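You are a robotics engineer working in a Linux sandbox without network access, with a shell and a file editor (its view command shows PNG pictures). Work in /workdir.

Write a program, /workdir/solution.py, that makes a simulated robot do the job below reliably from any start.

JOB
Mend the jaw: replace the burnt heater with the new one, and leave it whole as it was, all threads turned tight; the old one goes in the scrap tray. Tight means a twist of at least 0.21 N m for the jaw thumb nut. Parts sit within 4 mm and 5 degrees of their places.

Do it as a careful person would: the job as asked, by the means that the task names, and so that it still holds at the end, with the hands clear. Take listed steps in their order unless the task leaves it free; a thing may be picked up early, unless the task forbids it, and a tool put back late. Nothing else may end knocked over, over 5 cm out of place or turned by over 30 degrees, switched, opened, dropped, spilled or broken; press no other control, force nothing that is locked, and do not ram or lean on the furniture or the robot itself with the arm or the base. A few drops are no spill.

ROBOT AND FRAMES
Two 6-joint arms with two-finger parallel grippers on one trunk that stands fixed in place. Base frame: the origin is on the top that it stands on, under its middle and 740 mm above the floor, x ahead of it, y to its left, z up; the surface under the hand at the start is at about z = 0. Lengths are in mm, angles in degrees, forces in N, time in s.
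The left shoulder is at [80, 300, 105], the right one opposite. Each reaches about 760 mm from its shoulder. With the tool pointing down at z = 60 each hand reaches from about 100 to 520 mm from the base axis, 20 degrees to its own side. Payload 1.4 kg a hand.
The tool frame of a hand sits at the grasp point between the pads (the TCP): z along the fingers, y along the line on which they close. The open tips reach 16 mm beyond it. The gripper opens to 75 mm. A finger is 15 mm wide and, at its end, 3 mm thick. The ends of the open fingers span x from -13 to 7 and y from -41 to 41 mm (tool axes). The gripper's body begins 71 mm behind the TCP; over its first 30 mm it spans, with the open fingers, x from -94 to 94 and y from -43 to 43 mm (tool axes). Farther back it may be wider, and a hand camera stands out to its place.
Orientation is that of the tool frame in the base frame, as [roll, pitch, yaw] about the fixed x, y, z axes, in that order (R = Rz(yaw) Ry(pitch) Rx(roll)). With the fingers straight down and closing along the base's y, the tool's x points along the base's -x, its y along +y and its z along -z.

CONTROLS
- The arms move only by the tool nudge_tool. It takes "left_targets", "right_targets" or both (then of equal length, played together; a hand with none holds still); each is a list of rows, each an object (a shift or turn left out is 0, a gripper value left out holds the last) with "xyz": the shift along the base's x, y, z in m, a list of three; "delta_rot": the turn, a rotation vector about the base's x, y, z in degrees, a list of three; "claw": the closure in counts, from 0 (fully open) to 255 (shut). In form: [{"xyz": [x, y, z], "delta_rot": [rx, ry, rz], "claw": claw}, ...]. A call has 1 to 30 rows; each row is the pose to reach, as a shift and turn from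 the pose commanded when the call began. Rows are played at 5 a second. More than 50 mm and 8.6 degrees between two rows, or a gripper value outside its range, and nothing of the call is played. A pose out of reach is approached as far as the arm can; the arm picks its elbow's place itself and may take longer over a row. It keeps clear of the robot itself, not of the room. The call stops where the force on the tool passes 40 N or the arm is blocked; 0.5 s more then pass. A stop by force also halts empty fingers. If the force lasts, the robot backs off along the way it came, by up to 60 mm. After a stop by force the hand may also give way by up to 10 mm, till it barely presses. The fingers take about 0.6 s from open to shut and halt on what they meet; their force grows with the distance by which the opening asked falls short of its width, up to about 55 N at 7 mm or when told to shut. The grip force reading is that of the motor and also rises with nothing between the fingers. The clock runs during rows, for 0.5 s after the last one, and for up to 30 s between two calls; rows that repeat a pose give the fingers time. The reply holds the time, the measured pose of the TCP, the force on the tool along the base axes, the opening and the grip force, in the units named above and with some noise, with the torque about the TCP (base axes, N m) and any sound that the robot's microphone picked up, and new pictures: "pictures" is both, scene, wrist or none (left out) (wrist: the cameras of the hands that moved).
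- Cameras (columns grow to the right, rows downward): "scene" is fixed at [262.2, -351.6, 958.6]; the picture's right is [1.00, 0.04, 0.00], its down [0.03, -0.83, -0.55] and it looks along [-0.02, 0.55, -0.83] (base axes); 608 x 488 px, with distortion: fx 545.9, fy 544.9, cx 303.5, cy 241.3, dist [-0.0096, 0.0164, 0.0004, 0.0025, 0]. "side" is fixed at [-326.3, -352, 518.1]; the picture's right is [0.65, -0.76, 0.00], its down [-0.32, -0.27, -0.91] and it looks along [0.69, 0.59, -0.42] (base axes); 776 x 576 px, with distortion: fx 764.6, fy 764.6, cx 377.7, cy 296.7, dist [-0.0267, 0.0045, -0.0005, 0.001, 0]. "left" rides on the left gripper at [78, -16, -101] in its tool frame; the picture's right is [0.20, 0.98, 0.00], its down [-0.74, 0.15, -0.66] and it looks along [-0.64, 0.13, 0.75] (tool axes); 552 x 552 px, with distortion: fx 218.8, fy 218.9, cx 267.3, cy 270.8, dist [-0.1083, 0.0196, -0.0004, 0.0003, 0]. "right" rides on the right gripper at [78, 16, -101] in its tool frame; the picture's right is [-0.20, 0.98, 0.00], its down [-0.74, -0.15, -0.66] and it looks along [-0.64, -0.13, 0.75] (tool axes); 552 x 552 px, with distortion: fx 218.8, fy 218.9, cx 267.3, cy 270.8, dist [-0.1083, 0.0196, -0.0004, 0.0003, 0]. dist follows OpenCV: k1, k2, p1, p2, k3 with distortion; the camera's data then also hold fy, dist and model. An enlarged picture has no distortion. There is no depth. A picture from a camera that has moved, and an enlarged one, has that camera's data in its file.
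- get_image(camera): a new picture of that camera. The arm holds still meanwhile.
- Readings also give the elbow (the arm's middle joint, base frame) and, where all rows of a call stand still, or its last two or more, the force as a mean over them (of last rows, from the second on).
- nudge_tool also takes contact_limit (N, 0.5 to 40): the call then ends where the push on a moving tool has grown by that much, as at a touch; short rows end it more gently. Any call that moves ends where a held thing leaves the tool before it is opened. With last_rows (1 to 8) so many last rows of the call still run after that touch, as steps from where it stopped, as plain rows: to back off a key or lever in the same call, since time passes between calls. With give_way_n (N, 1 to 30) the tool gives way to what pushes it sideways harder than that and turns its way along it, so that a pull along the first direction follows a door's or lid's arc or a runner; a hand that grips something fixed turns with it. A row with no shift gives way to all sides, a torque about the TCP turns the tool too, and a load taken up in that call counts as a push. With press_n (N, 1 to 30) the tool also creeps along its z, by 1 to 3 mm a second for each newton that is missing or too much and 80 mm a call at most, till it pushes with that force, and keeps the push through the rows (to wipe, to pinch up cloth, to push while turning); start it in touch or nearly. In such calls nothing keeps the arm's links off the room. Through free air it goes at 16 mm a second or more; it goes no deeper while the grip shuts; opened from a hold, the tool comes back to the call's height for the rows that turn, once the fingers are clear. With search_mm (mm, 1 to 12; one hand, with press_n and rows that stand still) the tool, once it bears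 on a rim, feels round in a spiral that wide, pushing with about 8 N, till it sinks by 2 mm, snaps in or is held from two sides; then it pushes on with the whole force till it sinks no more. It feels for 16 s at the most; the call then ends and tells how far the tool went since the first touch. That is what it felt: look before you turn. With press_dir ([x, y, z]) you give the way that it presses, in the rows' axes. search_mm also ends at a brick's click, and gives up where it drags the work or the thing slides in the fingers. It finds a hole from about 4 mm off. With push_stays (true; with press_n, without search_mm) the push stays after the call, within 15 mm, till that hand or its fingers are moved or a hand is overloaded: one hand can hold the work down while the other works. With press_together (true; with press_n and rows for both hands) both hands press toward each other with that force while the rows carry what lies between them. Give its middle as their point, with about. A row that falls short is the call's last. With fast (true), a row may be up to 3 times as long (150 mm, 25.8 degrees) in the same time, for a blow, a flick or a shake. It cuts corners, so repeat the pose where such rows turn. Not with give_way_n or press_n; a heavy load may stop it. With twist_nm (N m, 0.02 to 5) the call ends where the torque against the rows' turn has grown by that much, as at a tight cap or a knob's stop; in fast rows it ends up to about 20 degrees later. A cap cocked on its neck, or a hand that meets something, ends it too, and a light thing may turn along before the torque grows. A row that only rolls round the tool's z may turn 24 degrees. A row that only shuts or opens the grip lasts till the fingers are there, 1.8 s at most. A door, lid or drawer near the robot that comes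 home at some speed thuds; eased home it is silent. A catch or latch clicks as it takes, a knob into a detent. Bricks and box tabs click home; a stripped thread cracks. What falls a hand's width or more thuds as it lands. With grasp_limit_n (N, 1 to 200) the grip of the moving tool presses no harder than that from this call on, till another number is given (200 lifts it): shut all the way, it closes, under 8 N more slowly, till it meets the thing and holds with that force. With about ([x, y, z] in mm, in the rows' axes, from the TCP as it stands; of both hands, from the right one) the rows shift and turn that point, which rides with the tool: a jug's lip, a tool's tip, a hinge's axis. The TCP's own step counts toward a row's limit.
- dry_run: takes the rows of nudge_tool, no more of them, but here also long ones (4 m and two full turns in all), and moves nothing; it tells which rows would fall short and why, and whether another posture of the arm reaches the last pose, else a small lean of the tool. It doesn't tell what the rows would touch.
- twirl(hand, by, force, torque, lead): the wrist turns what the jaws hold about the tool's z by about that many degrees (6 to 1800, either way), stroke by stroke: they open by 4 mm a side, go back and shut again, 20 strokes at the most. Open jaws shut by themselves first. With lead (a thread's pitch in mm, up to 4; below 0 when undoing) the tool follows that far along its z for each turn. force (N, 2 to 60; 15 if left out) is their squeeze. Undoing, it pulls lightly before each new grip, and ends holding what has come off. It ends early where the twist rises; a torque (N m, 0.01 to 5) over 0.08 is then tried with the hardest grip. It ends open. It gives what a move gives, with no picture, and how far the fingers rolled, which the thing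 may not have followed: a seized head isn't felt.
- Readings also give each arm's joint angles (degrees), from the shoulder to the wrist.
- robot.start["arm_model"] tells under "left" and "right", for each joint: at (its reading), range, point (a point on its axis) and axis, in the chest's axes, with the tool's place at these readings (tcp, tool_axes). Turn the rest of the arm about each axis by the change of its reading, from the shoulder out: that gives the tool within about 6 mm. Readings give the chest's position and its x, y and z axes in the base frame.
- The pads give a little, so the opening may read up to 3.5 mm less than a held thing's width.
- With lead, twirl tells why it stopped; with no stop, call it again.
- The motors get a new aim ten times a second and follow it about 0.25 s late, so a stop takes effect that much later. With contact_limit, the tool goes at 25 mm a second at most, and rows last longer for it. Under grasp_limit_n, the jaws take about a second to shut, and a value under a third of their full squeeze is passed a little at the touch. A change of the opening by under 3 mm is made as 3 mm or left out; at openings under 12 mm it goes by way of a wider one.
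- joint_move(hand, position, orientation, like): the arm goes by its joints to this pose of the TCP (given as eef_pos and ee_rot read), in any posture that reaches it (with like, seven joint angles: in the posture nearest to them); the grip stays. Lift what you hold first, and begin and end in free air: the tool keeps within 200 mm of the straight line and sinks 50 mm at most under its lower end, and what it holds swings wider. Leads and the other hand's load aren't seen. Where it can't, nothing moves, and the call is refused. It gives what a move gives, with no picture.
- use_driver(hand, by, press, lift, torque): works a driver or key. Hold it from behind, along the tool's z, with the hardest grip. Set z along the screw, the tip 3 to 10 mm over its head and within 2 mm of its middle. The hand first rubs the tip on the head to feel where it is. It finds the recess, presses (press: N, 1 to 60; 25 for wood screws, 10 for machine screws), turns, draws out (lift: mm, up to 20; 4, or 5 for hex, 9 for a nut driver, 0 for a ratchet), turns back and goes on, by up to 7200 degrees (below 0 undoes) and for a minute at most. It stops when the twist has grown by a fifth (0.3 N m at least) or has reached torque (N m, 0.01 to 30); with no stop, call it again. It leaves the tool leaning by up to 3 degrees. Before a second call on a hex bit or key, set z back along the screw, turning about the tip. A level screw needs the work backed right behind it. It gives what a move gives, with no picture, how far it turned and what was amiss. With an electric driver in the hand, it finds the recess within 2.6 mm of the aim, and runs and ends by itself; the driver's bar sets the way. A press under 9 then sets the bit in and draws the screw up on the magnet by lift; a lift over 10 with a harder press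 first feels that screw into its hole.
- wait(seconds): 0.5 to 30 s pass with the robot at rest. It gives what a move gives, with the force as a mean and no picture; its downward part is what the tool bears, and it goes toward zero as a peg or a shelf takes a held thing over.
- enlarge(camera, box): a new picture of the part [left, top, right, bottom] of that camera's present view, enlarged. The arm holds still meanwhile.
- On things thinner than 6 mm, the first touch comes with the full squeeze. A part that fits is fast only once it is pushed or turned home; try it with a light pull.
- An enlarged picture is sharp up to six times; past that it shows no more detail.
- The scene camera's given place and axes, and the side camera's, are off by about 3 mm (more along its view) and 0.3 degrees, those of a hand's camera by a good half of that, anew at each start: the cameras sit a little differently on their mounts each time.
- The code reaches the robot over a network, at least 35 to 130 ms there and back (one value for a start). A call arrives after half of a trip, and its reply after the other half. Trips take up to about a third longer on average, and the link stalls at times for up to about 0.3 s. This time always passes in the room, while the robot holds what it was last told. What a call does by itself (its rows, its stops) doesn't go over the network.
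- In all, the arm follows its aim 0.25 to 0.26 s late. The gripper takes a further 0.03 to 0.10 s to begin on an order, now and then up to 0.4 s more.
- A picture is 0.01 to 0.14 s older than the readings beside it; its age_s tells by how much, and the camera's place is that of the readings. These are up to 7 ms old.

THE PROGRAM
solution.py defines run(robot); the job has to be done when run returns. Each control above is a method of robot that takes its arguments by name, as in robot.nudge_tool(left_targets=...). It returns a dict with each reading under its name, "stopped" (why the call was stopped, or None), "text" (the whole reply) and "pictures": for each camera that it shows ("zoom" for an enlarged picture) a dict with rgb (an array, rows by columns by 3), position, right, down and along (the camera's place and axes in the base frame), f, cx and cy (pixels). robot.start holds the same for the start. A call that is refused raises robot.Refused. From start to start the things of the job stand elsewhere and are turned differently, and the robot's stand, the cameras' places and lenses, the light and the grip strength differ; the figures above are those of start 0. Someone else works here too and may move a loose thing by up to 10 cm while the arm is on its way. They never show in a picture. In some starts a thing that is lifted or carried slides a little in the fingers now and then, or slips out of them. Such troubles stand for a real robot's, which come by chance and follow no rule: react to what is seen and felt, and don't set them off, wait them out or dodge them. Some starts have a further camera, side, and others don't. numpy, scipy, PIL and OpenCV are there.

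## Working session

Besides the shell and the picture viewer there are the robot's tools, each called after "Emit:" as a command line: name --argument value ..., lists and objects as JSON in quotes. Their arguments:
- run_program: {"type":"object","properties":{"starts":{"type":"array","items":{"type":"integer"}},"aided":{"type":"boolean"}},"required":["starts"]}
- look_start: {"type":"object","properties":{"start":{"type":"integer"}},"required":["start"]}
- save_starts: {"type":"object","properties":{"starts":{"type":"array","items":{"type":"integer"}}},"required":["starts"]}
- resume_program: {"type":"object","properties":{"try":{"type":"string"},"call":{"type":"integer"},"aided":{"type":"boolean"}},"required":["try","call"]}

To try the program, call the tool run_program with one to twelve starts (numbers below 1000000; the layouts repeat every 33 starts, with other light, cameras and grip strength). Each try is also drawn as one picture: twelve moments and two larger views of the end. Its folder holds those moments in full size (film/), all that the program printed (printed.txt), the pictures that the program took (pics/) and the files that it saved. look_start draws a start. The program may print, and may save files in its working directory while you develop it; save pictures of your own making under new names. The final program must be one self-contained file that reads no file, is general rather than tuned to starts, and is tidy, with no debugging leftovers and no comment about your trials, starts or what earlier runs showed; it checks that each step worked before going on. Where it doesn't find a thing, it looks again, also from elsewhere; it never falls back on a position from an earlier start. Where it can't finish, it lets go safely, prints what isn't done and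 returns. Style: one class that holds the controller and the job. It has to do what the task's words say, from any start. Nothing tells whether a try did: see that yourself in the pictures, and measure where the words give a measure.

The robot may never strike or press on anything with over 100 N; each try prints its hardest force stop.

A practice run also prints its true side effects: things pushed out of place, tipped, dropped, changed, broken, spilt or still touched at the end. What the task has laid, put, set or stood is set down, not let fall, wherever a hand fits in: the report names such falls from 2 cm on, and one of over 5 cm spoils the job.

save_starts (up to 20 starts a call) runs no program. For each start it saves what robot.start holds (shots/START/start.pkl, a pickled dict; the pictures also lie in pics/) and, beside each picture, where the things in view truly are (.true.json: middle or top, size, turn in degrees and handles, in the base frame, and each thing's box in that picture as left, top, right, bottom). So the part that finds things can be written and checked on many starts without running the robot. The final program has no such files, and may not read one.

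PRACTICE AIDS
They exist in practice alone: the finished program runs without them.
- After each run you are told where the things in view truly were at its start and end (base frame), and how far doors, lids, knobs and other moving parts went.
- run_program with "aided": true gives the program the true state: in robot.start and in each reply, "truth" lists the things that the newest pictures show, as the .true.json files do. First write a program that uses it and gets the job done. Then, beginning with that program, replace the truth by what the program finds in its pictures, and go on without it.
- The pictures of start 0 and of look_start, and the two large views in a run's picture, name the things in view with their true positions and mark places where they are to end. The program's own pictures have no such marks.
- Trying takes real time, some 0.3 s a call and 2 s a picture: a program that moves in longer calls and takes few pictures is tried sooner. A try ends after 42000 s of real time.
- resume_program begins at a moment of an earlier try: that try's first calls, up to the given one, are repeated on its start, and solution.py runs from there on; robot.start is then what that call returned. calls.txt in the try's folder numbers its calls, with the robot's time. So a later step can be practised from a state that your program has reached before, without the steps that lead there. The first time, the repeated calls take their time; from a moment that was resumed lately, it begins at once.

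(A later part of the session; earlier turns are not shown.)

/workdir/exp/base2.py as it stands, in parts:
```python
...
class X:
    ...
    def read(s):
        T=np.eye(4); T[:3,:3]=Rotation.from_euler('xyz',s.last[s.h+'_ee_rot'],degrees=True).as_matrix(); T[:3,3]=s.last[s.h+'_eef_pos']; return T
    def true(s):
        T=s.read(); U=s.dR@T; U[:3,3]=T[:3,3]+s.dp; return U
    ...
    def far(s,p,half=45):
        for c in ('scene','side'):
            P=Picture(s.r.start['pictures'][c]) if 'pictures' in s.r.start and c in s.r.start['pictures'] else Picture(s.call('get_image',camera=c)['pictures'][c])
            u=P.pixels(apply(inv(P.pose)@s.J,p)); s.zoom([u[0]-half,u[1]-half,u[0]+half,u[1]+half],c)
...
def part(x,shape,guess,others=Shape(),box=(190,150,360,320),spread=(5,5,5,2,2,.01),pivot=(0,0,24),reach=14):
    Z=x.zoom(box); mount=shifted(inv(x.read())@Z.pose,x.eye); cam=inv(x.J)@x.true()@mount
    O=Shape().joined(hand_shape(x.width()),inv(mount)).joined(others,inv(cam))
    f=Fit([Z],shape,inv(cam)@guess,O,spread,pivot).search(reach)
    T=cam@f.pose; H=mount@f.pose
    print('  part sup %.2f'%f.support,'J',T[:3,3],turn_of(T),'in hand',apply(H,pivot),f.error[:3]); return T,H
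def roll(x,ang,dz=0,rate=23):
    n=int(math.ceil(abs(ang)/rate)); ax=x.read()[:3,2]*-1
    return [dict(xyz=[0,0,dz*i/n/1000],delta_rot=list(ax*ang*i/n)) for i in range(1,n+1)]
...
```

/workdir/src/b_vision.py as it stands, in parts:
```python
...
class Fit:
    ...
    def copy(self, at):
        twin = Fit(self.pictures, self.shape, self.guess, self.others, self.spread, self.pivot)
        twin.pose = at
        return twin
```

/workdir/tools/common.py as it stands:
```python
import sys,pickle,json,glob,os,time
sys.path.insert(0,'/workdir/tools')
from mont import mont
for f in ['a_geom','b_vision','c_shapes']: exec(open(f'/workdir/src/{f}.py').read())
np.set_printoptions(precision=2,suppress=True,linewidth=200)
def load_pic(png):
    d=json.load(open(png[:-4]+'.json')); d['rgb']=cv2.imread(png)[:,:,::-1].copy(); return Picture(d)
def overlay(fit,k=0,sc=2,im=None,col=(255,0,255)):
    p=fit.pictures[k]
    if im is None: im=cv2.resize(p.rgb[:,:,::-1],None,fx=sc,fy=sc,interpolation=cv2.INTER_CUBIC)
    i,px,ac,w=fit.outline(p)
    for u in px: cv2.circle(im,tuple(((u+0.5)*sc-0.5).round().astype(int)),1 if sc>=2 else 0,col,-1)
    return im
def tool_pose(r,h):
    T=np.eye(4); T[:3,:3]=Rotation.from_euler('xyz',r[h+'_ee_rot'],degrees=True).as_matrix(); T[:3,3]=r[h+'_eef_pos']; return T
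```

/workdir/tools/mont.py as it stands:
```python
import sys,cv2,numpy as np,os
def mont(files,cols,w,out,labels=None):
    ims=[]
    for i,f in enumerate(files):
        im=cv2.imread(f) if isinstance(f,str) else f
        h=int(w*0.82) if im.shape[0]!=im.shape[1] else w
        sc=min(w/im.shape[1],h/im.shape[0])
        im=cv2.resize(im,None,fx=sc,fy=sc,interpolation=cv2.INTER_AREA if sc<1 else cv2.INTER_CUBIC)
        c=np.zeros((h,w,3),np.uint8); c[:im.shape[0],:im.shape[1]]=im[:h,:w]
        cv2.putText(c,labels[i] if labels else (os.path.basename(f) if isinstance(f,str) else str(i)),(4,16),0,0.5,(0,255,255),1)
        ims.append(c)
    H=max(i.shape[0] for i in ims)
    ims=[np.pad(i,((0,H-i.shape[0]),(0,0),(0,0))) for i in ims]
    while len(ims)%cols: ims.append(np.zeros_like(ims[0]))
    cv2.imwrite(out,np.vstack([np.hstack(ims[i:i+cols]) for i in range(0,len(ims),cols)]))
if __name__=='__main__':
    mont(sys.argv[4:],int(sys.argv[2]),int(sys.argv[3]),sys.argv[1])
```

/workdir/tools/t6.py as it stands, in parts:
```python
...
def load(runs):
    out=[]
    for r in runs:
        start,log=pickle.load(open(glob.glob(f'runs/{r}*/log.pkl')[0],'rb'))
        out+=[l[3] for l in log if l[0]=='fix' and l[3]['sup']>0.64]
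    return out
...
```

```bash
cd /workdir && mkdir -p old && mv src old/src && mv mk old/mk && sed -i 's#/workdir/src/#/workdir/old/src/#' tools/common.py && mkdir -p src dev && cat > src/1_geom.py <<'E'
"""Replaces the burnt heater of a crimp jaw, with the arm that stands nearest to it.

Things are found by their colours and then measured by fitting their edges to enlarged pictures. The jaw is
bolted down and serves as the landmark from which the error of the arm's readings is learnt.
Poses are 4 x 4 matrices in the base frame; lengths are in mm and angles in degrees.
"""
import itertools
import math
from collections import namedtuple
from types import SimpleNamespace

import cv2
import numpy as np
from scipy.spatial import ConvexHull
from scipy.spatial.transform import Rotation

# ------------------------------------------------------------------------------------------------ poses

UP = np.array([0.0, 0.0, 1.0])


def pose(xyz=(0, 0, 0), turn=(0, 0, 0)):
    """The pose with this origin, turned by this rotation vector."""
    out = np.eye(4)
    out[:3, :3] = cv2.Rodrigues(np.radians(np.asarray(turn, float)))[0]
    out[:3, 3] = xyz
    return out


def framed(origin, axes):
    """The pose with this origin and these x, y and z axes."""
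    return pose(origin, Rotation.from_matrix(np.transpose(axes)).as_rotvec(degrees=True))


def inv(T):
    out = np.eye(4)
    out[:3, :3] = T[:3, :3].T
    out[:3, 3] = -T[:3, :3].T @ T[:3, 3]
    return out


def apply(T, points):
    return np.asarray(points, float) @ T[:3, :3].T + T[:3, 3]


def raised(T, by):
    return pose(by * UP) @ T


def gap(A, B):
    """The shift and the rotation vector, as six numbers, that lead from pose A to pose B."""
    return np.r_[B[:3, 3] - A[:3, 3], Rotation.from_matrix(B[:3, :3] @ A[:3, :3].T).as_rotvec(degrees=True)]


def stepped(T, step):
    """The pose that this shift and rotation vector lead to."""
    out = pose(turn=step[3:]) @ T
    out[:3, 3] = T[:3, 3] + step[:3]
    return out


def norm(v):
    return float(np.linalg.norm(v))


def wrap(angle):
    return (angle + 180) % 360 - 180


def bearing(v):
    return math.degrees(math.atan2(v[1], v[0]))


def slant(a, b=UP):
    """The angle between two unit vectors."""
    return math.degrees(math.acos(np.clip(np.dot(a, b), -1, 1)))


def levelled(T, z=0):
    return pose((*T[:2, 3], z), bearing(T[:, 0]) * UP)


E
cat > src/2_shapes.py <<'E'
# ------------------------------------------------------------------------------------------------ shapes

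# A row of edges holds a point, the edge's direction, the two faces that meet there, whether they meet in a crease,
# how much the edge counts and the length that the point stands for. A solid is convex: its planes and a ball round it.
Shape = namedtuple('Shape', 'edges solids')
NOTHING = Shape(np.zeros((0, 15)), [])


def union(*shapes):
    return Shape(np.vstack([shape.edges for shape in (NOTHING, *shapes)]), sum((shape.solids for shape in shapes), []))


def placed(shape, T):
    rows, back = shape.edges.copy(), inv(T)
    rows[:, :3] = apply(T, rows[:, :3])
    rows[:, 3:12] = (rows[:, 3:12].reshape(-1, 3) @ T[:3, :3].T).reshape(-1, 9)
    return Shape(rows, [(planes @ back, apply(T, middle), size) for planes, middle, size in shape.solids])


def edge(a, b, face1, face2, crease, weight):
    length = norm(b - a)
    count = int(length / (1.5 if weight else 8) + 0.77) or 1
    points = a + np.outer((np.arange(count) + 0.5) / count, b - a)
    common = np.r_[(b - a) / length, face1, face2, crease, weight, length / count]
    return Shape(np.hstack([points, np.tile(common, (count, 1))]), [])


def solid(corners):
    middle = corners.mean(axis=0)
    planes = np.unique(ConvexHull(corners).equations.round(4), axis=0)
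    return Shape(NOTHING.edges, [(planes, middle, np.linalg.norm(corners - middle, axis=1).max())])


def circle(centre, radius, count=28):
    angles = np.arange(count) * 2 * math.pi / count
    return np.asarray(centre, float) + radius * 1.004 * np.c_[np.cos(angles), np.sin(angles)]


def rectangle(x, y):
    return np.array([(x[0], y[0]), (x[1], y[0]), (x[1], y[1]), (x[0], y[1])], float)


def rounded(half, radius):
    """A rectangle about the origin with round corners."""
    arc = circle((0, 0), radius, 16)
    return np.array([arc[(4 * k + i) % 16] + np.multiply(signs, np.subtract(half, radius))
                     for k, signs in enumerate(((1, 1), (-1, 1), (-1, -1), (1, -1))) for i in range(5)])


def prism(section, axis, ends, weight=1.0, rims=(1, 1), creases=True):
    """A convex, anticlockwise section drawn out along an axis."""
    frame = np.roll(np.eye(3), -(axis + 1), axis=0)
    rings = [np.c_[section, np.full(len(section), end)] @ frame for end in ends]
    sides = np.cross(np.roll(rings[0], -1, axis=0) - rings[0], frame[2])
    sides /= np.linalg.norm(sides, axis=1)[:, None]
    parts = [solid(np.vstack(rings))]
    for i in range(len(section)):
        parts.append(edge(rings[0][i], rings[1][i], sides[i - 1], sides[i], creases, weight))
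        parts += [edge(ring[i - 1], ring[i], sides[i - 1], sign * frame[2], True, weight * rim)
                  for ring, sign, rim in zip(rings, (-1, 1), rims)]
    return union(*parts)


def box(x, y, z, **how):
    return prism(rectangle(x, y), 2, z, **how)


def rod(centre, radius, axis, ends, **how):
    return prism(circle(centre, radius), axis, ends, creases=False, **how)


def taper(near, far, weight):
    """The solid between two four-cornered sections; only its outline shows."""
    sides = np.cross(np.roll(far, -1, axis=0) - near, far - np.roll(near, -1, axis=0))
    outward = np.sign((sides * (near - (near + far).mean(axis=0) / 2)).sum(1))
    sides *= (outward / np.linalg.norm(sides, axis=1))[:, None]
    return union(solid(np.vstack([near, far])),
                 *(edge(near[i], far[i], sides[i - 1], sides[i], False, weight) for i in range(4)))


def mark(outline, z, weight=1.0, facing=UP):
    """An outline drawn on a level face."""
    corners = np.c_[outline, np.full(len(outline), z)]
    return union(*(edge(a, b, facing, facing, True, weight) for a, b in zip(corners, np.roll(corners, 1, axis=0))))


def hidden_by(shape, points, eye):
    """Which of these points lie in or behind the shape, seen from the eye."""
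    hidden = np.zeros(len(points), bool)
    distance = np.linalg.norm(eye - points, axis=1)
    rays = (eye - points) / distance[:, None]
    for planes, middle, size in shape.solids:
        aside = ((middle - points) ** 2).sum(1) - ((middle - points) * rays).sum(1) ** 2
        near = np.flatnonzero(~hidden & (aside < size ** 2))
        rate = rays[near] @ planes[:, :3].T + 1e-12
        reach = -(points[near] @ planes[:, :3].T + planes[:, 3] + 0.05) / rate
        enter = np.where(rate < 0, reach, 0).max(axis=1)
        hidden[near] = enter < np.minimum(np.where(rate > 0, reach, np.inf).min(axis=1), distance[near])
    return hidden


def clearance(first, second, enough=40):
    """About how far two shapes are apart, up to enough; below zero they overlap."""
    for one, other in ((first, second), (second, first)):
        points = one.edges[::3, :3]
        for planes, middle, size in other.solids:
            near = points[((points - middle) ** 2).sum(1) < (size + max(enough, 0)) ** 2]
            enough = (near @ planes[:, :3].T + planes[:, 3]).max(axis=1).min(initial=enough)
    return enough


E
cat > src/3_things.py <<'E'
# ------------------------------------------------------------------------------------------------ the things

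PAD = np.array([0.0, 0.0, 9.0])  # the place between the finger tips that takes hold of a thing, in the tool's axes
STUDS = {'first nut': (45, 20), 'second nut': (-45, -20)}
GROOVE_Z, BAR_Z, NUT_Z, STUD_TOP = 49.3, 50, 64, 73
PITCH = 1.25


def hand_shape(opening):
    """The fingers, the rail that carries them, the wrist and the camera, in the tool's axes."""
    levels = ((13.7, -4.7, 0, 2.5), (-1.7, -18.6, 0, 5.3), (-14.8, -30.2, 0.9, 7.8), (-52.3, -64.2, 3.2, 23.9),
              (-72, -70, 4, 25))
    parts = [box((-94, 14), (-55, 55), (-100, -68), weight=0), box((-110, 5), (-45, 45), (-220, -100), weight=0)]
    for side in (-1, 1):
        sections = [np.array([(x, side * (opening / 2 + y), z) for x, y in rectangle((back, 6.6), (inner, outer))])
                    for z, back, inner, outer in levels]
        parts += map(taper, sections, sections[1:], (1, 1, 1, 0))
    return union(*parts)


def spots(colour, xs, ys, z):
    return colour, np.array([(x, y, z) for x in xs for y in ys], float)


def ring(colour, outline, z):
    return colour, np.c_[outline, np.full(len(outline), z)]


# A kind of thing has its shape, patches of colour that tell it from others, and the height of its origin
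# when it rests on the table.
Kind = namedtuple('Kind', 'shape patches rests')

JAW = Kind(
    union(box((-99.9, 99.9), (-44.9, 44.9), (0, 6.9), rims=(0.3, 1)),
          *(mark(circle((x, y), 7.5), 9.25) for x in (-89, 89) for y in (-34, 34)),
          mark(rectangle((-30.2, 30.2), (-45, -35.5)), 8),
          box((-74.9, 74.9), (-30, 30), (16, 38.2), rims=(1, 0)),
          box((-74.9, 74.9), (-34.1, -30), (17, 38.7), weight=0.4),
          *(box(xs, (-30, 30), (38.2, 49.3), rims=(0.2, 1)) for xs in ((-74.9, -15.1), (15.1, 74.9))),
          *(rod(stud, 3.85, 2, (49.3, STUD_TOP), rims=(0.3, 0.5)) for stud in STUDS.values())),
    [spots('blue', (-90, 90), (-18, 0, 18), 7), spots('blue', (-65, -45, 45, 65), (-40, 40), 7),
     ring('table', rounded((114, 59), 45), 0)], 0)

BAR = Kind(
    union(box((-70, 70), (-29, 29), (0, 14)), box((-17.5, 17.5), (-6.2, 6.2), (14, 29), weight=0.3),
          *(mark(circle(stud, 4.6), 14, weight=0.5) for stud in STUDS.values())),
    [spots('pale', (-60, -30, 0, 30, 60), (-20, 0, 20), 14)], 0)

NUT = Kind(
    union(rod((0, 0), 13.7, 2, (19, 29.5)), rod((0, 0), 7.75, 2, (0, 19)),
          mark(circle((0, 0), 4.25), 29.5), mark(circle((0, 0), 4.25), 0, facing=-UP)),
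    [ring('brass', circle((0, 0), 9, 10), 29)], 0)

HEATER = union(rod((0, 0), 6.1, 0, (-56, 77.4)), rod((0, 0), 9.4, 0, (77.4, 97.5)), rod((0, 0), 2.2, 0, (97.5, 107)))
OLD_HEATER = Kind(HEATER, [spots('dark', range(-50, 75, 10), (0,), 0)], 7.4)
NEW_HEATER = Kind(HEATER, [spots('pale', range(-50, 75, 20), (0,), 3), spots('pale', (83, 92), (-4, 4), 5)], 7.4)

REST = Kind(
    union(box((-73.7, 73.7), (-27.3, 27.3), (0, 5), rims=(0.3, 1)),
          mark(circle((63.5, -18), 7.06), 7.3), mark(circle((-63.5, 18), 7.06), 7.3),
          mark(rectangle((-34.4, 35), (-25, -13.65)), 5.9),
          *(box(xs, ys, (5, 27.2), weight=0.3) for xs in ((-48.7, -39.1), (49.75, 59))
            for ys in ((-11.3, -4.65), (9.65, 16.3)))),
    [spots('blue', range(-45, 70, 18), (21,), 5), spots('blue', (-67, -55, -43, 45), (-20,), 5),
     spots('pale', (-28, -10, 10, 28), (-19,), 6), ring('table', rounded((90, 42), 35), 0)], 0)
ON_REST = pose((-10, 2, 25))

TRAY = Kind(
    union(mark(rounded((105, 55), 14), 35), mark(rounded((102, 52), 11), 35, weight=0.3),
          box((-100, 100), (-50, 50), (0, 4), weight=0),
          *(box((-100, 100), ys, (0, 34.5), weight=0) for ys in ((-54, -50), (50, 54))),
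          *(box(xs, (-50, 50), (0, 34.5), weight=0) for xs in ((-104, -100), (100, 104)))),
    [spots('red', range(-90, 91, 30), (-42, 0, 42), 30), ring('table', rounded((122, 72), 55), 20)], 0)

KINDS = {'jaw': JAW, 'bar': BAR, 'first nut': NUT, 'second nut': NUT, 'burnt heater': OLD_HEATER,
         'new heater': NEW_HEATER, 'rest': REST, 'tray': TRAY}

CLOSED_JAW = Kind(
    union(JAW.shape, placed(BAR.shape, pose(BAR_Z * UP)), placed(HEATER, pose(GROOVE_Z * UP)),
          *(placed(NUT.shape, pose((*stud, NUT_Z))) for stud in STUDS.values())),
    JAW.patches + [spots('pale', (-60, -20, 20, 60), (-12, 12), NUT_Z)]
    + [ring('brass', circle(stud, 8, 5), NUT_Z + 29) for stud in STUDS.values()], 0)
FULL_REST = Kind(union(REST.shape, placed(HEATER, ON_REST)), REST.patches, 0)

# the robot's own trunk and the feet of its arms
TRUNK = union(rod((0, 0), 52, 2, (0, 90), weight=0), rod((0, 0), 28, 2, (90, 400), weight=0),
              *(rod((60, y), 50, 2, (0, 140), weight=0) for y in (-300, 300)))


E
cat > src/4_vision.py <<'E'
# ------------------------------------------------------------------------------------------------ pictures

# support is the share of the visible outline that lies on edges in the picture, length how much of it shows,
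# and firm the inverse covariance of the shift and turn in the shape's own axes.
Fit = namedtuple('Fit', 'pose support length firm')


def picture_of(data, camera):
    """A picture with its lens and the pose of its camera."""
    rgb = np.ascontiguousarray(data['rgb'][:, :, :3])
    return SimpleNamespace(rgb=rgb, tones=tones_of(rgb), pose=camera, size=np.array(rgb.shape[1::-1]),
                           focal=np.array([data['f'], data.get('fy', data['f'])], float),
                           centre=np.array([data['cx'], data['cy']], float), dist=data.get('dist', (0,) * 5))


def camera_of(data):
    return framed(data['position'], [data[axis] for axis in ('right', 'down', 'along')])


def tones_of(rgb):
    return np.log(cv2.GaussianBlur(rgb.astype(np.float32), (0, 0), 0.7) + 50)


def shrunk(picture, factor):
    size = np.round(picture.size / factor).astype(int)
    rgb, scale = cv2.resize(picture.rgb, tuple(size), interpolation=cv2.INTER_AREA), size / picture.size
    return SimpleNamespace(rgb=rgb, tones=tones_of(rgb), pose=picture.pose, size=size, focal=picture.focal * scale,
                           centre=(picture.centre + 0.5) * scale - 0.5, dist=picture.dist)


def project(picture, points):
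    """The pixels of points in the base frame; what is behind the camera lands far outside."""
    points = apply(inv(picture.pose), points)
    flat = points[..., :2] / np.maximum(points[..., 2:], 1e-3)
    x, y = flat[..., 0], flat[..., 1]
    k1, k2, p1, p2, k3 = picture.dist
    r2 = np.minimum(x * x + y * y, 6)
    skew = np.stack([2 * p1 * x * y + p2 * (r2 + 2 * x * x), p1 * (r2 + 2 * y * y) + 2 * p2 * x * y], axis=-1)
    bent = flat * (1 + r2 * (k1 + r2 * (k2 + r2 * k3)))[..., None] + np.clip(skew, -0.1, 0.1)
    return np.clip(bent * picture.focal + picture.centre, -1e4, 1e4)


def inside(picture, pixels, margin=3):
    return ((pixels > margin) & (pixels < picture.size - 1 - margin)).all(axis=-1)


def sample(image, pixels, border=cv2.BORDER_REPLICATE):
    return cv2.remap(image, pixels.astype(np.float32), None, cv2.INTER_LINEAR, borderMode=border)


def colours_of(picture):
    """For each named colour a map: 1 where it shows, 0 where it is too dark to tell, else negative."""
    hue, saturation, value = cv2.split(cv2.cvtColor(cv2.GaussianBlur(picture.rgb, (0, 0), 0.6), cv2.COLOR_RGB2HSV))
    dark = value < 45
    shown = {'table': (hue > 55) & (hue < 96) & (saturation > 55) & (value > 30),
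             'blue': (hue > 96) & (hue < 128) & (saturation > 90) & (value > 30),
             'red': ((hue < 7) | (hue > 170)) & (saturation > 140) & ~dark,
             'brass': (hue > 8) & (hue < 36) & (saturation > 140) & (value > 70),
             'pale': (saturation < 85) & (value > 95),
             'dark': (value < 70) & ((hue < 45) | (hue > 110) | (value < 25))}
    return {name: np.where(mask, 1, np.where(dark, 0, -0.5)).astype(np.float32) for name, mask in shown.items()}


def scan(picture, patches, middle, reach, count=4, cell=4):
    """The level places on the table, round middle, where these patches of colour match best, with their scores."""
    colours = colours_of(picture)
    rim = int(max(np.abs(points[:, :2]).max() for _, points in patches) * 1.5 / cell) + 1
    half = int(reach / cell)
    line = np.arange(-half - rim, half + rim + 1) * cell
    ground = np.stack(np.meshgrid(line + middle[0], line + middle[1], [0.0], indexing='ij'), axis=-1)[:, :, 0]
    layers = [cv2.blur(sample(colours[colour], project(picture, ground + points[0, 2] * UP), cv2.BORDER_CONSTANT),
                       (2, 2) if cell > 2 else (3, 3)) / len(points) / len(patches) for colour, points in patches]
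    yaws, side = range(0, 360, 6), 2 * half + 1
    scores = np.array([sum(layer[i:i + side, j:j + side] for layer, (_, points) in zip(layers, patches)
                           for i, j in np.round(apply(pose(turn=yaw * UP), points)[:, :2] / cell).astype(int) + rim)
                       for yaw in yaws])
    best, found = scores.max(axis=0), []
    for _ in range(count):
        i, j = np.unravel_index(best.argmax(), best.shape)
        found.append((float(best[i, j]), pose(ground[i + rim, j + rim], yaws[scores[:, i, j].argmax()] * UP)))
        cv2.circle(best, (int(j), int(i)), max(rim // 3, 5), -1, -1)
    return found


def likeness(picture, patches, T, others):
    """How well the patches of colour that are in view match, from -0.5 to 1."""
    colours, seen = colours_of(picture), []
    for colour, points in patches:
        points = apply(T, points)
        pixels = project(picture, points)
        pixels = pixels[inside(picture, pixels) & ~hidden_by(others, points, picture.pose[:3, 3])].astype(int)
        seen += list(colours[colour][pixels[:, 1], pixels[:, 0]])
    return float(np.mean(seen)) if seen else 0.0


def outline(picture, shape, T, others):
    """The edge points that show: where they are on the shape, their pixels, directions across, and weights."""
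    eye, rows = apply(inv(T), picture.pose[:3, 3]), shape.edges
    front1, front2 = (((eye - rows[:, :3]) * rows[:, k:k + 3]).sum(1) > 0 for k in (6, 9))
    rows = rows[((front1 != front2) | (front1 & (rows[:, 12] > 0))) & (rows[:, 13] > 0)]
    rows = rows[inside(picture, project(picture, apply(T, rows[:, :3])))]
    rows = rows[~hidden_by(others, apply(T, rows[:, :3]), picture.pose[:3, 3])]
    rows = rows[~hidden_by(shape, rows[:, :3], eye)]
    pixels = project(picture, apply(T, rows[:, :3]))
    along = project(picture, apply(T, rows[:, :3] + rows[:, 3:6] * rows[:, 14:])) - pixels
    length = np.linalg.norm(along, axis=1) + 1e-9
    return rows[:, :3], pixels, along[:, ::-1] * (1, -1) / length[:, None], rows[:, 13] * np.minimum(length, 6) / 4


def colour_steps(picture, pixels, across, reach):
    """Offsets and strengths of the steps in colour on short lines across an outline."""
    offsets = np.arange(-reach - 2, reach + 3)
    lines = pixels[:, None] + offsets[None, :, None] * across[:, None]
    profile = sum(sample(picture.tones, lines + k * across[:, None, ::-1] * (1, -1)) for k in (-1.5, 0, 1.5)) / 3
    slope = np.linalg.norm(profile[:, 2:] - profile[:, :-2], axis=2)
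    before, here, after = slope[:, :-2], slope[:, 1:-1], slope[:, 2:]
    peak = (here >= before) & (here > after)
    exact = offsets[2:-2] + np.where(peak, 0.5 * (before - after) / np.minimum(before - 2 * here + after, -1e-9), 0)
    return exact, np.where(peak, here ** 2 / (here ** 2 + 0.15 ** 2), 0)


def ridges_of(picture):
    """For each of eight directions, a blurred map of the edges that face that way."""
    smooth = cv2.GaussianBlur(picture.tones, (0, 0), 0.8)
    dx, dy = (cv2.Sobel(smooth, cv2.CV_32F, *order, scale=0.25) for order in ((1, 0), (0, 1)))
    xx, yy, xy = (dx * dx).sum(2), (dy * dy).sum(2), (dx * dy).sum(2)
    strength = (xx + yy) / (cv2.GaussianBlur(xx + yy, (0, 0), 2.5) * 2 + 0.12 ** 2)
    angle = np.arctan2(2 * xy, xx - yy)
    ridges = np.array([cv2.GaussianBlur(strength * np.exp(4 * (np.cos(angle - k * math.pi / 4) - 1)), (0, 0), 1.6)
                       for k in range(8)])
    return ridges - 0.6 * ridges.mean(axis=0)


def refine(picture, shape, T, guess, spread, others, widths=(4, 3, 2, 1.4, 1, 1)):
    """Draws a shape from pose T onto the nearest edges; spread is how far from guess it may be, in its own axes."""
    middle, spread = pose(shape.edges[:, :3].mean(axis=0)), np.asarray(spread, float)
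    for width in widths:
        points, pixels, across, weight = outline(picture, shape, T, others)
        if len(points) < 8:
            return Fit(T, 0.0, 0.0, np.diag(spread ** -2))
        offset, strength = colour_steps(picture, pixels, across, int(3 * width + 1))
        nudged = (T @ middle @ pose(*np.split(step, 2)) @ inv(middle) for step in np.eye(6) / 100)
        slopes = np.stack([((project(picture, apply(U, points)) - pixels) * across).sum(1) * 100 for U in nudged], 1)
        away, step, rows = gap(np.eye(4), inv(guess @ middle) @ T @ middle), np.zeros(6), np.arange(len(points))
        for _ in range(6):
            match = strength * np.exp(-0.5 * ((offset - (slopes @ step)[:, None]) / width) ** 2)
            best = match.argmax(axis=1)
            trust = weight * match[rows, best] / (4 * width ** 2)
            firm = slopes.T @ (slopes * trust[:, None]) + np.diag(spread ** -2)
            step = np.linalg.solve(firm, slopes.T @ (trust * offset[rows, best]) - away / spread ** 2)
        T = T @ middle @ pose(*np.split(step, 2)) @ inv(middle)
    return Fit(T, float(weight @ match[rows, best] / weight.sum()), weight.sum(), firm)


def merit(fit):
    return fit.support * fit.length ** 0.4


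def fit_shape(picture, shape, guess, slack, spread, others=NOTHING):
    """Slides a shape's outline over the picture by up to slack mm, and refines the best places."""
    eye, middle = picture.pose[:3, 3], apply(guess, shape.edges[:, :3].mean(axis=0))
    view = (middle - eye) / norm(middle - eye)
    per_mm = picture.focal[0] / max((middle - eye) @ picture.pose[:3, 2], 30)
    coarse = shrunk(picture, np.clip(slack * per_mm / 16, 1, 3))
    per_mm *= coarse.size[0] / picture.size[0]
    reach = int(slack * per_mm) + 2
    points, _, across, weight = (part[::len(part) // 350 + 1] for part in outline(coarse, shape, guess, others))
    ridges = np.pad(ridges_of(coarse), ((0, 0), (2 * reach,) * 2, (2 * reach,) * 2))
    ways = np.round(np.arctan2(across[:, 1], across[:, 0]) * 8 / math.pi).astype(int) % 8
    places = []
    for turn, depth in itertools.product((0, -3, 3) if slack > 9 else (0,), (0, -0.5, 0.5) if len(points) else ()):
        trial = pose(middle + view * depth * slack, view * turn) @ pose(-middle) @ guess
        corners = np.clip(project(coarse, apply(trial, points)).round().astype(int) + reach,
                          0, coarse.size + 2 * reach - 1)
        score = sum(w * ridges[k, v:v + 2 * reach + 1, u:u + 2 * reach + 1]
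                    for (u, v), k, w in zip(corners, ways, weight))
        tops = sorted(np.argwhere(score == cv2.dilate(score, np.ones((7, 7)))), key=lambda top: -score[tuple(top)])
        places += [(score[v, u], pose(picture.pose[:3, :2] @ (u - reach, v - reach) / per_mm) @ trial)
                   for v, u in tops[:2]]
    starts = [guess] + [trial for _, trial in sorted(places, key=lambda place: -place[0])[:3]]
    best = max((refine(coarse, shape, T, guess, spread, others, (3, 2, 1.4, 1)) for T in starts), key=merit)
    return refine(picture, shape, best.pose, guess, spread, others, (2.5, 1.6, 1, 1))


def zoom_box(picture, shape, T, slack):
    """The part of a picture that holds the shape and some room round it, or None if it is out of view."""
    points = apply(T, shape.edges[::4, :3])
    pixels = project(picture, points)
    keep = inside(picture, pixels)
    if keep.mean() < 0.25:
        return None
    room = slack * picture.focal[0] / np.linalg.norm(points[keep] - picture.pose[:3, 3], axis=1)[:, None] + 4
    low, high = (pixels[keep] - room).min(axis=0), (pixels[keep] + room).max(axis=0)
    half = np.minimum(max((high - low).max() / 2, 45), picture.size / 2)
    middle = np.clip((low + high) / 2, half, picture.size - half)
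    return [int(side) for side in (*(middle - half), *(middle + half))]


E
cat > dev/lib.py <<'E'
import sys,pickle,json,glob,os,time
sys.path.insert(0,'/workdir/tools')
from mont import mont
for f in sorted(glob.glob('/workdir/src/[1-9]_*.py')): exec(compile(open(f).read(),f,'exec'))
np.set_printoptions(precision=2,suppress=True,linewidth=200)
def load_pic(png):
    d=json.load(open(png[:-4]+'.json')); d['rgb']=cv2.imread(png)[:,:,::-1].copy(); return picture_of(d,camera_of(d))
def overlay(p,shape,T,others=NOTHING,sc=1,im=None,col=(255,0,255)):
    if im is None: im=cv2.resize(p.rgb[:,:,::-1],None,fx=sc,fy=sc,interpolation=cv2.INTER_CUBIC)
    for u in outline(p,shape,T,others)[1]: cv2.circle(im,tuple(((u+0.5)*sc-0.5).round().astype(int)),1 if sc>=2 else 0,col,-1)
    return im
def truth(s):
    T={}
    for f in glob.glob(f'/workdir/shots/{s}/pics/*.true.json'):
        for t in json.load(open(f))['things']:
            if 'centre' in t: T[t['name']]=pose((*t['centre'][:2],0),(0,0,t['yaw']))
    return T
STARTS=[s for s in sorted(map(int,os.listdir('/workdir/shots'))) if os.path.exists(f'/workdir/shots/{s}/start.pkl')]
def start_of(s): return pickle.load(open(f'/workdir/shots/{s}/start.pkl','rb'))
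E
cat > dev/t_scan.py <<'E'
from lib import *
for s in STARTS:
    d=start_of(s); J=truth(s)['clamp bar']; line=f'{s:3d}'; t=time.time()
    for kind,T in ((CLOSED_JAW,J),(FULL_REST,J@pose((231.5,-17.3,0))),(TRAY,J@pose((-270,-10,0),(0,0,2)))):
        line+=' |'
        for c in ('scene','side'):
            P=picture_of(d['pictures'][c],camera_of(d['pictures'][c]))
            F=scan(P,kind.patches,(300,0),520)
            hit=[(i,sc,U) for i,(sc,U) in enumerate(F) if norm(gap(U,T)[:2])<25]
            if hit:
                i,sc,U=hit[0]; g=gap(U,T); line+=f' #{i} {sc:.2f} d{norm(g[:2]):2.0f} a{wrap(g[5]):4.0f} ({F[1 if i==0 else 0][0]:.2f})'
            else: line+=f' --   miss        ({F[0][0]:.2f})'
    print(line,f'{time.time()-t:.1f}s')
E
cd dev && python3 t_scan.py
```

```text
  0 | #0 0.58 d 3 a  -3 (0.26) #0 0.56 d 8 a 177 (0.22) | #0 0.95 d 3 a   3 (0.46) #0 0.89 d 9 a   3 (0.47) | --   miss        (0.60) #0 0.66 d17 a  89 (0.62) 0.5s
  1 | #0 0.63 d 6 a  -3 (0.17) #0 0.74 d 2 a 177 (0.11) | #0 0.74 d10 a  -3 (0.47) #0 0.91 d 5 a   3 (0.54) | #0 0.59 d 4 a-169 (0.42) #0 0.79 d 4 a   5 (0.68) 0.5s
  2 | #0 0.52 d10 a  -3 (0.30) #0 0.65 d 4 a 177 (0.26) | #0 0.88 d11 a  -3 (0.62) #0 0.98 d 6 a  -3 (0.52) | #0 0.85 d 6 a 179 (0.65) #0 0.76 d22 a 173 (0.65) 0.5s
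  3 | #0 0.64 d 9 a 177 (0.17) #0 0.28 d 4 a 177 (0.11) | #0 0.84 d10 a  15 (0.73) #0 0.68 d 6 a   3 (0.50) | #1 0.66 d23 a-133 (0.75) --   miss        (0.58) 0.5s
  4 | #0 0.60 d 7 a 177 (0.17) #0 0.34 d 5 a-177 (0.23) | #0 0.83 d 4 a   3 (0.56) #0 0.59 d 3 a  -9 (0.48) | #0 0.83 d 4 a 179 (0.43) #1 0.44 d16 a 149 (0.63) 0.5s
  5 | #0 0.47 d 8 a  -3 (0.19) #0 0.66 d 0 a 177 (0.21) | #1 0.45 d18 a-153 (0.53) #0 0.88 d 4 a   3 (0.52) | #0 0.76 d 8 a-175 (0.60) #0 0.86 d11 a-169 (0.67) 0.5s
  6 | #0 0.60 d 6 a 177 (0.19) #0 0.57 d 6 a 177 (0.25) | #3 0.34 d 8 a  15 (0.45) #0 0.85 d 6 a  -3 (0.44) | --   miss        (0.58) --   miss        (0.61) 0.5s
  7 | #0 0.65 d 2 a  -3 (0.16) #0 0.64 d 4 a   3 (0.18) | #0 0.66 d11 a  -3 (0.47) #0 0.82 d 6 a   3 (0.59) | #0 0.81 d 7 a-169 (0.55) --   miss        (0.68) 0.5s
  8 | #0 0.49 d 7 a  -3 (0.13) #0 0.72 d 4 a  -3 (0.17) | #0 0.94 d 4 a  -3 (0.51) #0 0.85 d 7 a   3 (0.72) | --   miss        (0.37) #0 0.79 d12 a 167 (0.64) 0.5s
  9 | #0 0.60 d 1 a 177 (0.22) #0 0.64 d 4 a 177 (0.27) | #0 0.92 d 8 a   3 (0.53) #0 0.73 d 9 a  -3 (0.43) | #0 0.72 d22 a-175 (0.66) #0 0.62 d10 a-151 (0.58) 0.5s
 10 | #0 0.59 d 2 a  -3 (0.20) #0 0.63 d 2 a  -3 (0.17) | #0 0.91 d 8 a   3 (0.44) #0 0.75 d 5 a   3 (0.57) | --   miss        (0.74) #0 0.81 d 9 a-175 (0.61) 0.5s
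 11 | #0 0.79 d 4 a 177 (0.17) #0 0.66 d 2 a  -3 (0.15) | #0 0.92 d 2 a   3 (0.54) #0 0.80 d 7 a  -3 (0.63) | #0 0.84 d 9 a-169 (0.68) #0 0.93 d 4 a 179 (0.68) 0.5s
 12 | #0 0.53 d14 a 177 (0.10) #0 0.71 d 4 a 177 (0.17) | --   miss        (0.52) #0 0.87 d 1 a   3 (0.67) | #0 0.69 d25 a -55 (0.63) #0 0.85 d10 a-169 (0.68) 0.5s
 13 | #0 0.61 d 8 a 177 (0.18) #0 0.73 d 8 a  -3 (0.16) | #0 0.93 d13 a  -3 (0.48) #0 0.82 d 9 a  -3 (0.71) | #0 0.65 d24 a  -1 (0.61) #0 0.76 d15 a 167 (0.67) 0.5s
 14 | #0 0.73 d 4 a 177 (0.17) #0 0.50 d 4 a 177 (0.21) | #0 0.88 d 6 a  -3 (0.68) #0 0.71 d12 a   3 (0.48) | #0 0.82 d11 a-169 (0.65) --   miss        (0.64) 0.5s
 15 | #0 0.79 d 7 a 177 (0.15) #0 0.66 d 4 a  -3 (0.20) | #0 0.89 d 4 a   3 (0.58) #0 0.55 d15 a  21 (0.51) | #0 0.82 d 9 a 179 (0.65) #0 0.68 d 5 a-169 (0.60) 0.5s
 17 | #0 0.61 d 6 a 177 (0.28) #0 0.59 d14 a  -3 (0.19) | #0 0.95 d 4 a   3 (0.48) --   miss        (0.44) | --   miss        (0.75) --   miss        (0.67) 0.5s
 18 | #0 0.61 d 7 a  -3 (0.16) #0 0.66 d 7 a  -3 (0.15) | #0 0.85 d 8 a   3 (0.49) #0 0.83 d 7 a   3 (0.51) | #0 0.80 d 8 a 179 (0.60) --   miss        (0.66) 0.5s
 19 | #0 0.59 d 2 a-177 (0.23) #0 0.73 d 2 a 177 (0.21) | #0 0.79 d 2 a  -3 (0.59) #0 0.89 d 7 a  -3 (0.68) | #0 0.85 d 5 a 179 (0.64) #0 0.84 d 8 a-169 (0.66) 0.5s
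 20 | #0 0.64 d 4 a 177 (0.25) #0 0.65 d 6 a  -3 (0.11) | #0 0.96 d 2 a   3 (0.49) #0 0.83 d 4 a   3 (0.43) | --   miss        (0.73) #0 0.90 d 2 a 179 (0.64) 0.5s
 21 | #0 0.60 d 8 a   3 (0.18) #0 0.65 d 4 a 177 (0.19) | #0 0.76 d11 a   3 (0.57) #0 0.81 d 7 a  -3 (0.67) | #0 0.75 d22 a  35 (0.59) #0 0.81 d 2 a  11 (0.70) 0.5s
 22 | #0 0.63 d 6 a-177 (0.15) #0 0.55 d 3 a 177 (0.09) | #0 0.85 d 4 a   3 (0.44) #0 0.95 d 7 a   3 (0.47) | --   miss        (0.65) --   miss        (0.63) 0.5s
 23 | #0 0.54 d10 a  -3 (0.13) #0 0.46 d21 a 171 (0.20) | #0 0.77 d10 a  -3 (0.51) #0 0.65 d 7 a  21 (0.62) | #1 0.56 d 7 a   5 (0.62) #0 0.67 d 7 a 179 (0.38) 0.5s
 24 | #0 0.59 d 8 a  -3 (0.12) #0 0.60 d 7 a-177 (0.27) | #0 0.69 d13 a  -3 (0.50) #0 0.93 d 7 a  -3 (0.54) | #1 0.59 d 4 a  11 (0.59) --   miss        (0.69) 0.5s
 25 | #0 0.45 d 8 a-177 (0.16) #0 0.69 d 4 a 177 (0.18) | #0 0.75 d 9 a  -3 (0.44) #0 0.81 d 6 a   3 (0.74) | #0 0.73 d11 a 179 (0.66) #0 0.83 d11 a-169 (0.66) 0.5s
 26 | #0 0.58 d 9 a 177 (0.25) #0 0.52 d 9 a   3 (0.15) | #0 0.97 d10 a   3 (0.51) --   miss        (0.40) | #0 0.75 d18 a 179 (0.67) #0 0.85 d 8 a 179 (0.68) 0.5s
 27 | #0 0.65 d13 a   3 (0.16) #0 0.63 d 8 a-177 (0.22) | #0 0.85 d11 a  -3 (0.60) #0 0.58 d15 a  -3 (0.49) | #0 0.66 d10 a 179 (0.61) --   miss        (0.71) 0.5s
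 28 | #0 0.66 d 9 a  -3 (0.15) #0 0.62 d 5 a 177 (0.23) | #0 0.57 d 4 a   3 (0.54) #0 0.94 d 9 a   3 (0.53) | #1 0.55 d12 a  11 (0.69) #0 0.72 d22 a-127 (0.66) 0.5s
 29 | #0 0.62 d 6 a   3 (0.15) #0 0.33 d15 a-177 (0.15) | #0 0.89 d 2 a  -3 (0.44) #0 0.88 d 4 a   3 (0.65) | #0 0.88 d 2 a 179 (0.66) #2 0.65 d21 a-133 (0.77) 0.5s
 30 | #0 0.61 d 1 a 177 (0.21) #0 0.54 d 4 a 177 (0.22) | #0 0.66 d 4 a  -3 (0.51) #0 0.73 d 7 a  -3 (0.49) | --   miss        (0.43) #0 0.83 d 3 a 179 (0.71) 0.5s
 31 | #0 0.34 d23 a-177 (0.27) #0 0.54 d 4 a-177 (0.15) | #2 0.69 d 5 a  21 (0.78) #0 0.65 d 5 a   3 (0.50) | #0 0.72 d 8 a 179 (0.46) --   miss        (0.64) 0.5s
 32 | #0 0.51 d 3 a-177 (0.23) #0 0.50 d 9 a 177 (0.26) | #0 0.90 d13 a  -3 (0.44) #0 0.91 d11 a  -3 (0.41) | #0 0.70 d23 a 179 (0.55) --   miss        (0.43) 0.5s
 33 | #0 0.64 d13 a   3 (0.35) #0 0.62 d10 a-177 (0.27) | #0 0.92 d15 a  -3 (0.63) #0 0.81 d15 a  -3 (0.61) | #0 0.65 d 6 a 179 (0.62) #1 0.45 d20 a 119 (0.53) 0.5s
 34 | #0 0.59 d 7 a   3 (0.24) #0 0.66 d11 a  -3 (0.24) | #0 0.95 d 6 a   3 (0.44) #0 0.83 d 7 a   3 (0.60) | #0 0.76 d23 a 179 (0.64) #0 0.59 d12 a-133 (0.48) 0.5s
 35 | #0 0.64 d 7 a 177 (0.17) #0 0.73 d 4 a  -3 (0.12) | #0 0.42 d10 a 171 (0.40) #0 0.88 d 2 a   3 (0.50) | #0 0.72 d21 a  -1 (0.67) #0 0.80 d 8 a-169 (0.68) 0.5s
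 36 | #0 0.74 d 2 a 177 (0.13) #0 0.65 d 9 a  -3 (0.13) | --   miss        (0.62) #0 0.66 d11 a  -3 (0.56) | #0 0.88 d 2 a 179 (0.67) #0 0.83 d18 a-175 (0.64) 0.5s
 66 | #0 0.47 d10 a 177 (0.24) #0 0.64 d 9 a 177 (0.14) | #0 0.84 d16 a   3 (0.45) #0 0.96 d12 a   3 (0.61) | #1 0.60 d24 a 107 (0.66) #0 0.68 d 6 a 173 (0.58) 0.5s
 67 | #0 0.61 d 2 a 177 (0.14) #0 0.41 d 4 a-177 (0.11) | #0 0.94 d 5 a   3 (0.51) #0 0.63 d 8 a   3 (0.42) | #0 0.74 d25 a 179 (0.64) #0 0.76 d18 a  -1 (0.63) 0.5s
```

```bash
cd /workdir/dev && cat > t_tray.py <<'E'
from lib import *
ims=[]
for s,c in ((22,'scene'),(22,'side'),(17,'scene'),(17,'side'),(10,'scene'),(20,'scene'),(11,'side'),(19,'scene'),(4,'scene')):
    d=start_of(s); J=truth(s)['clamp bar']; T=truth(s)['scrap tray']
    P=picture_of(d['pictures'][c],camera_of(d['pictures'][c]))
    b=zoom_box(P,TRAY.shape,T,60)
    im=overlay(P,TRAY.shape,T,sc=3,col=(255,255,0))
    for sc,U in scan(P,TRAY.patches,(300,0),520)[:1]: overlay(P,TRAY.shape,U,sc=3,im=im)
    ims.append(im[b[1]*3:b[3]*3,b[0]*3:b[2]*3] if b else im)
mont(ims,3,440,'/workdir/view/m1.png')
E
python3 t_tray.py
```

```text
(no output)
```

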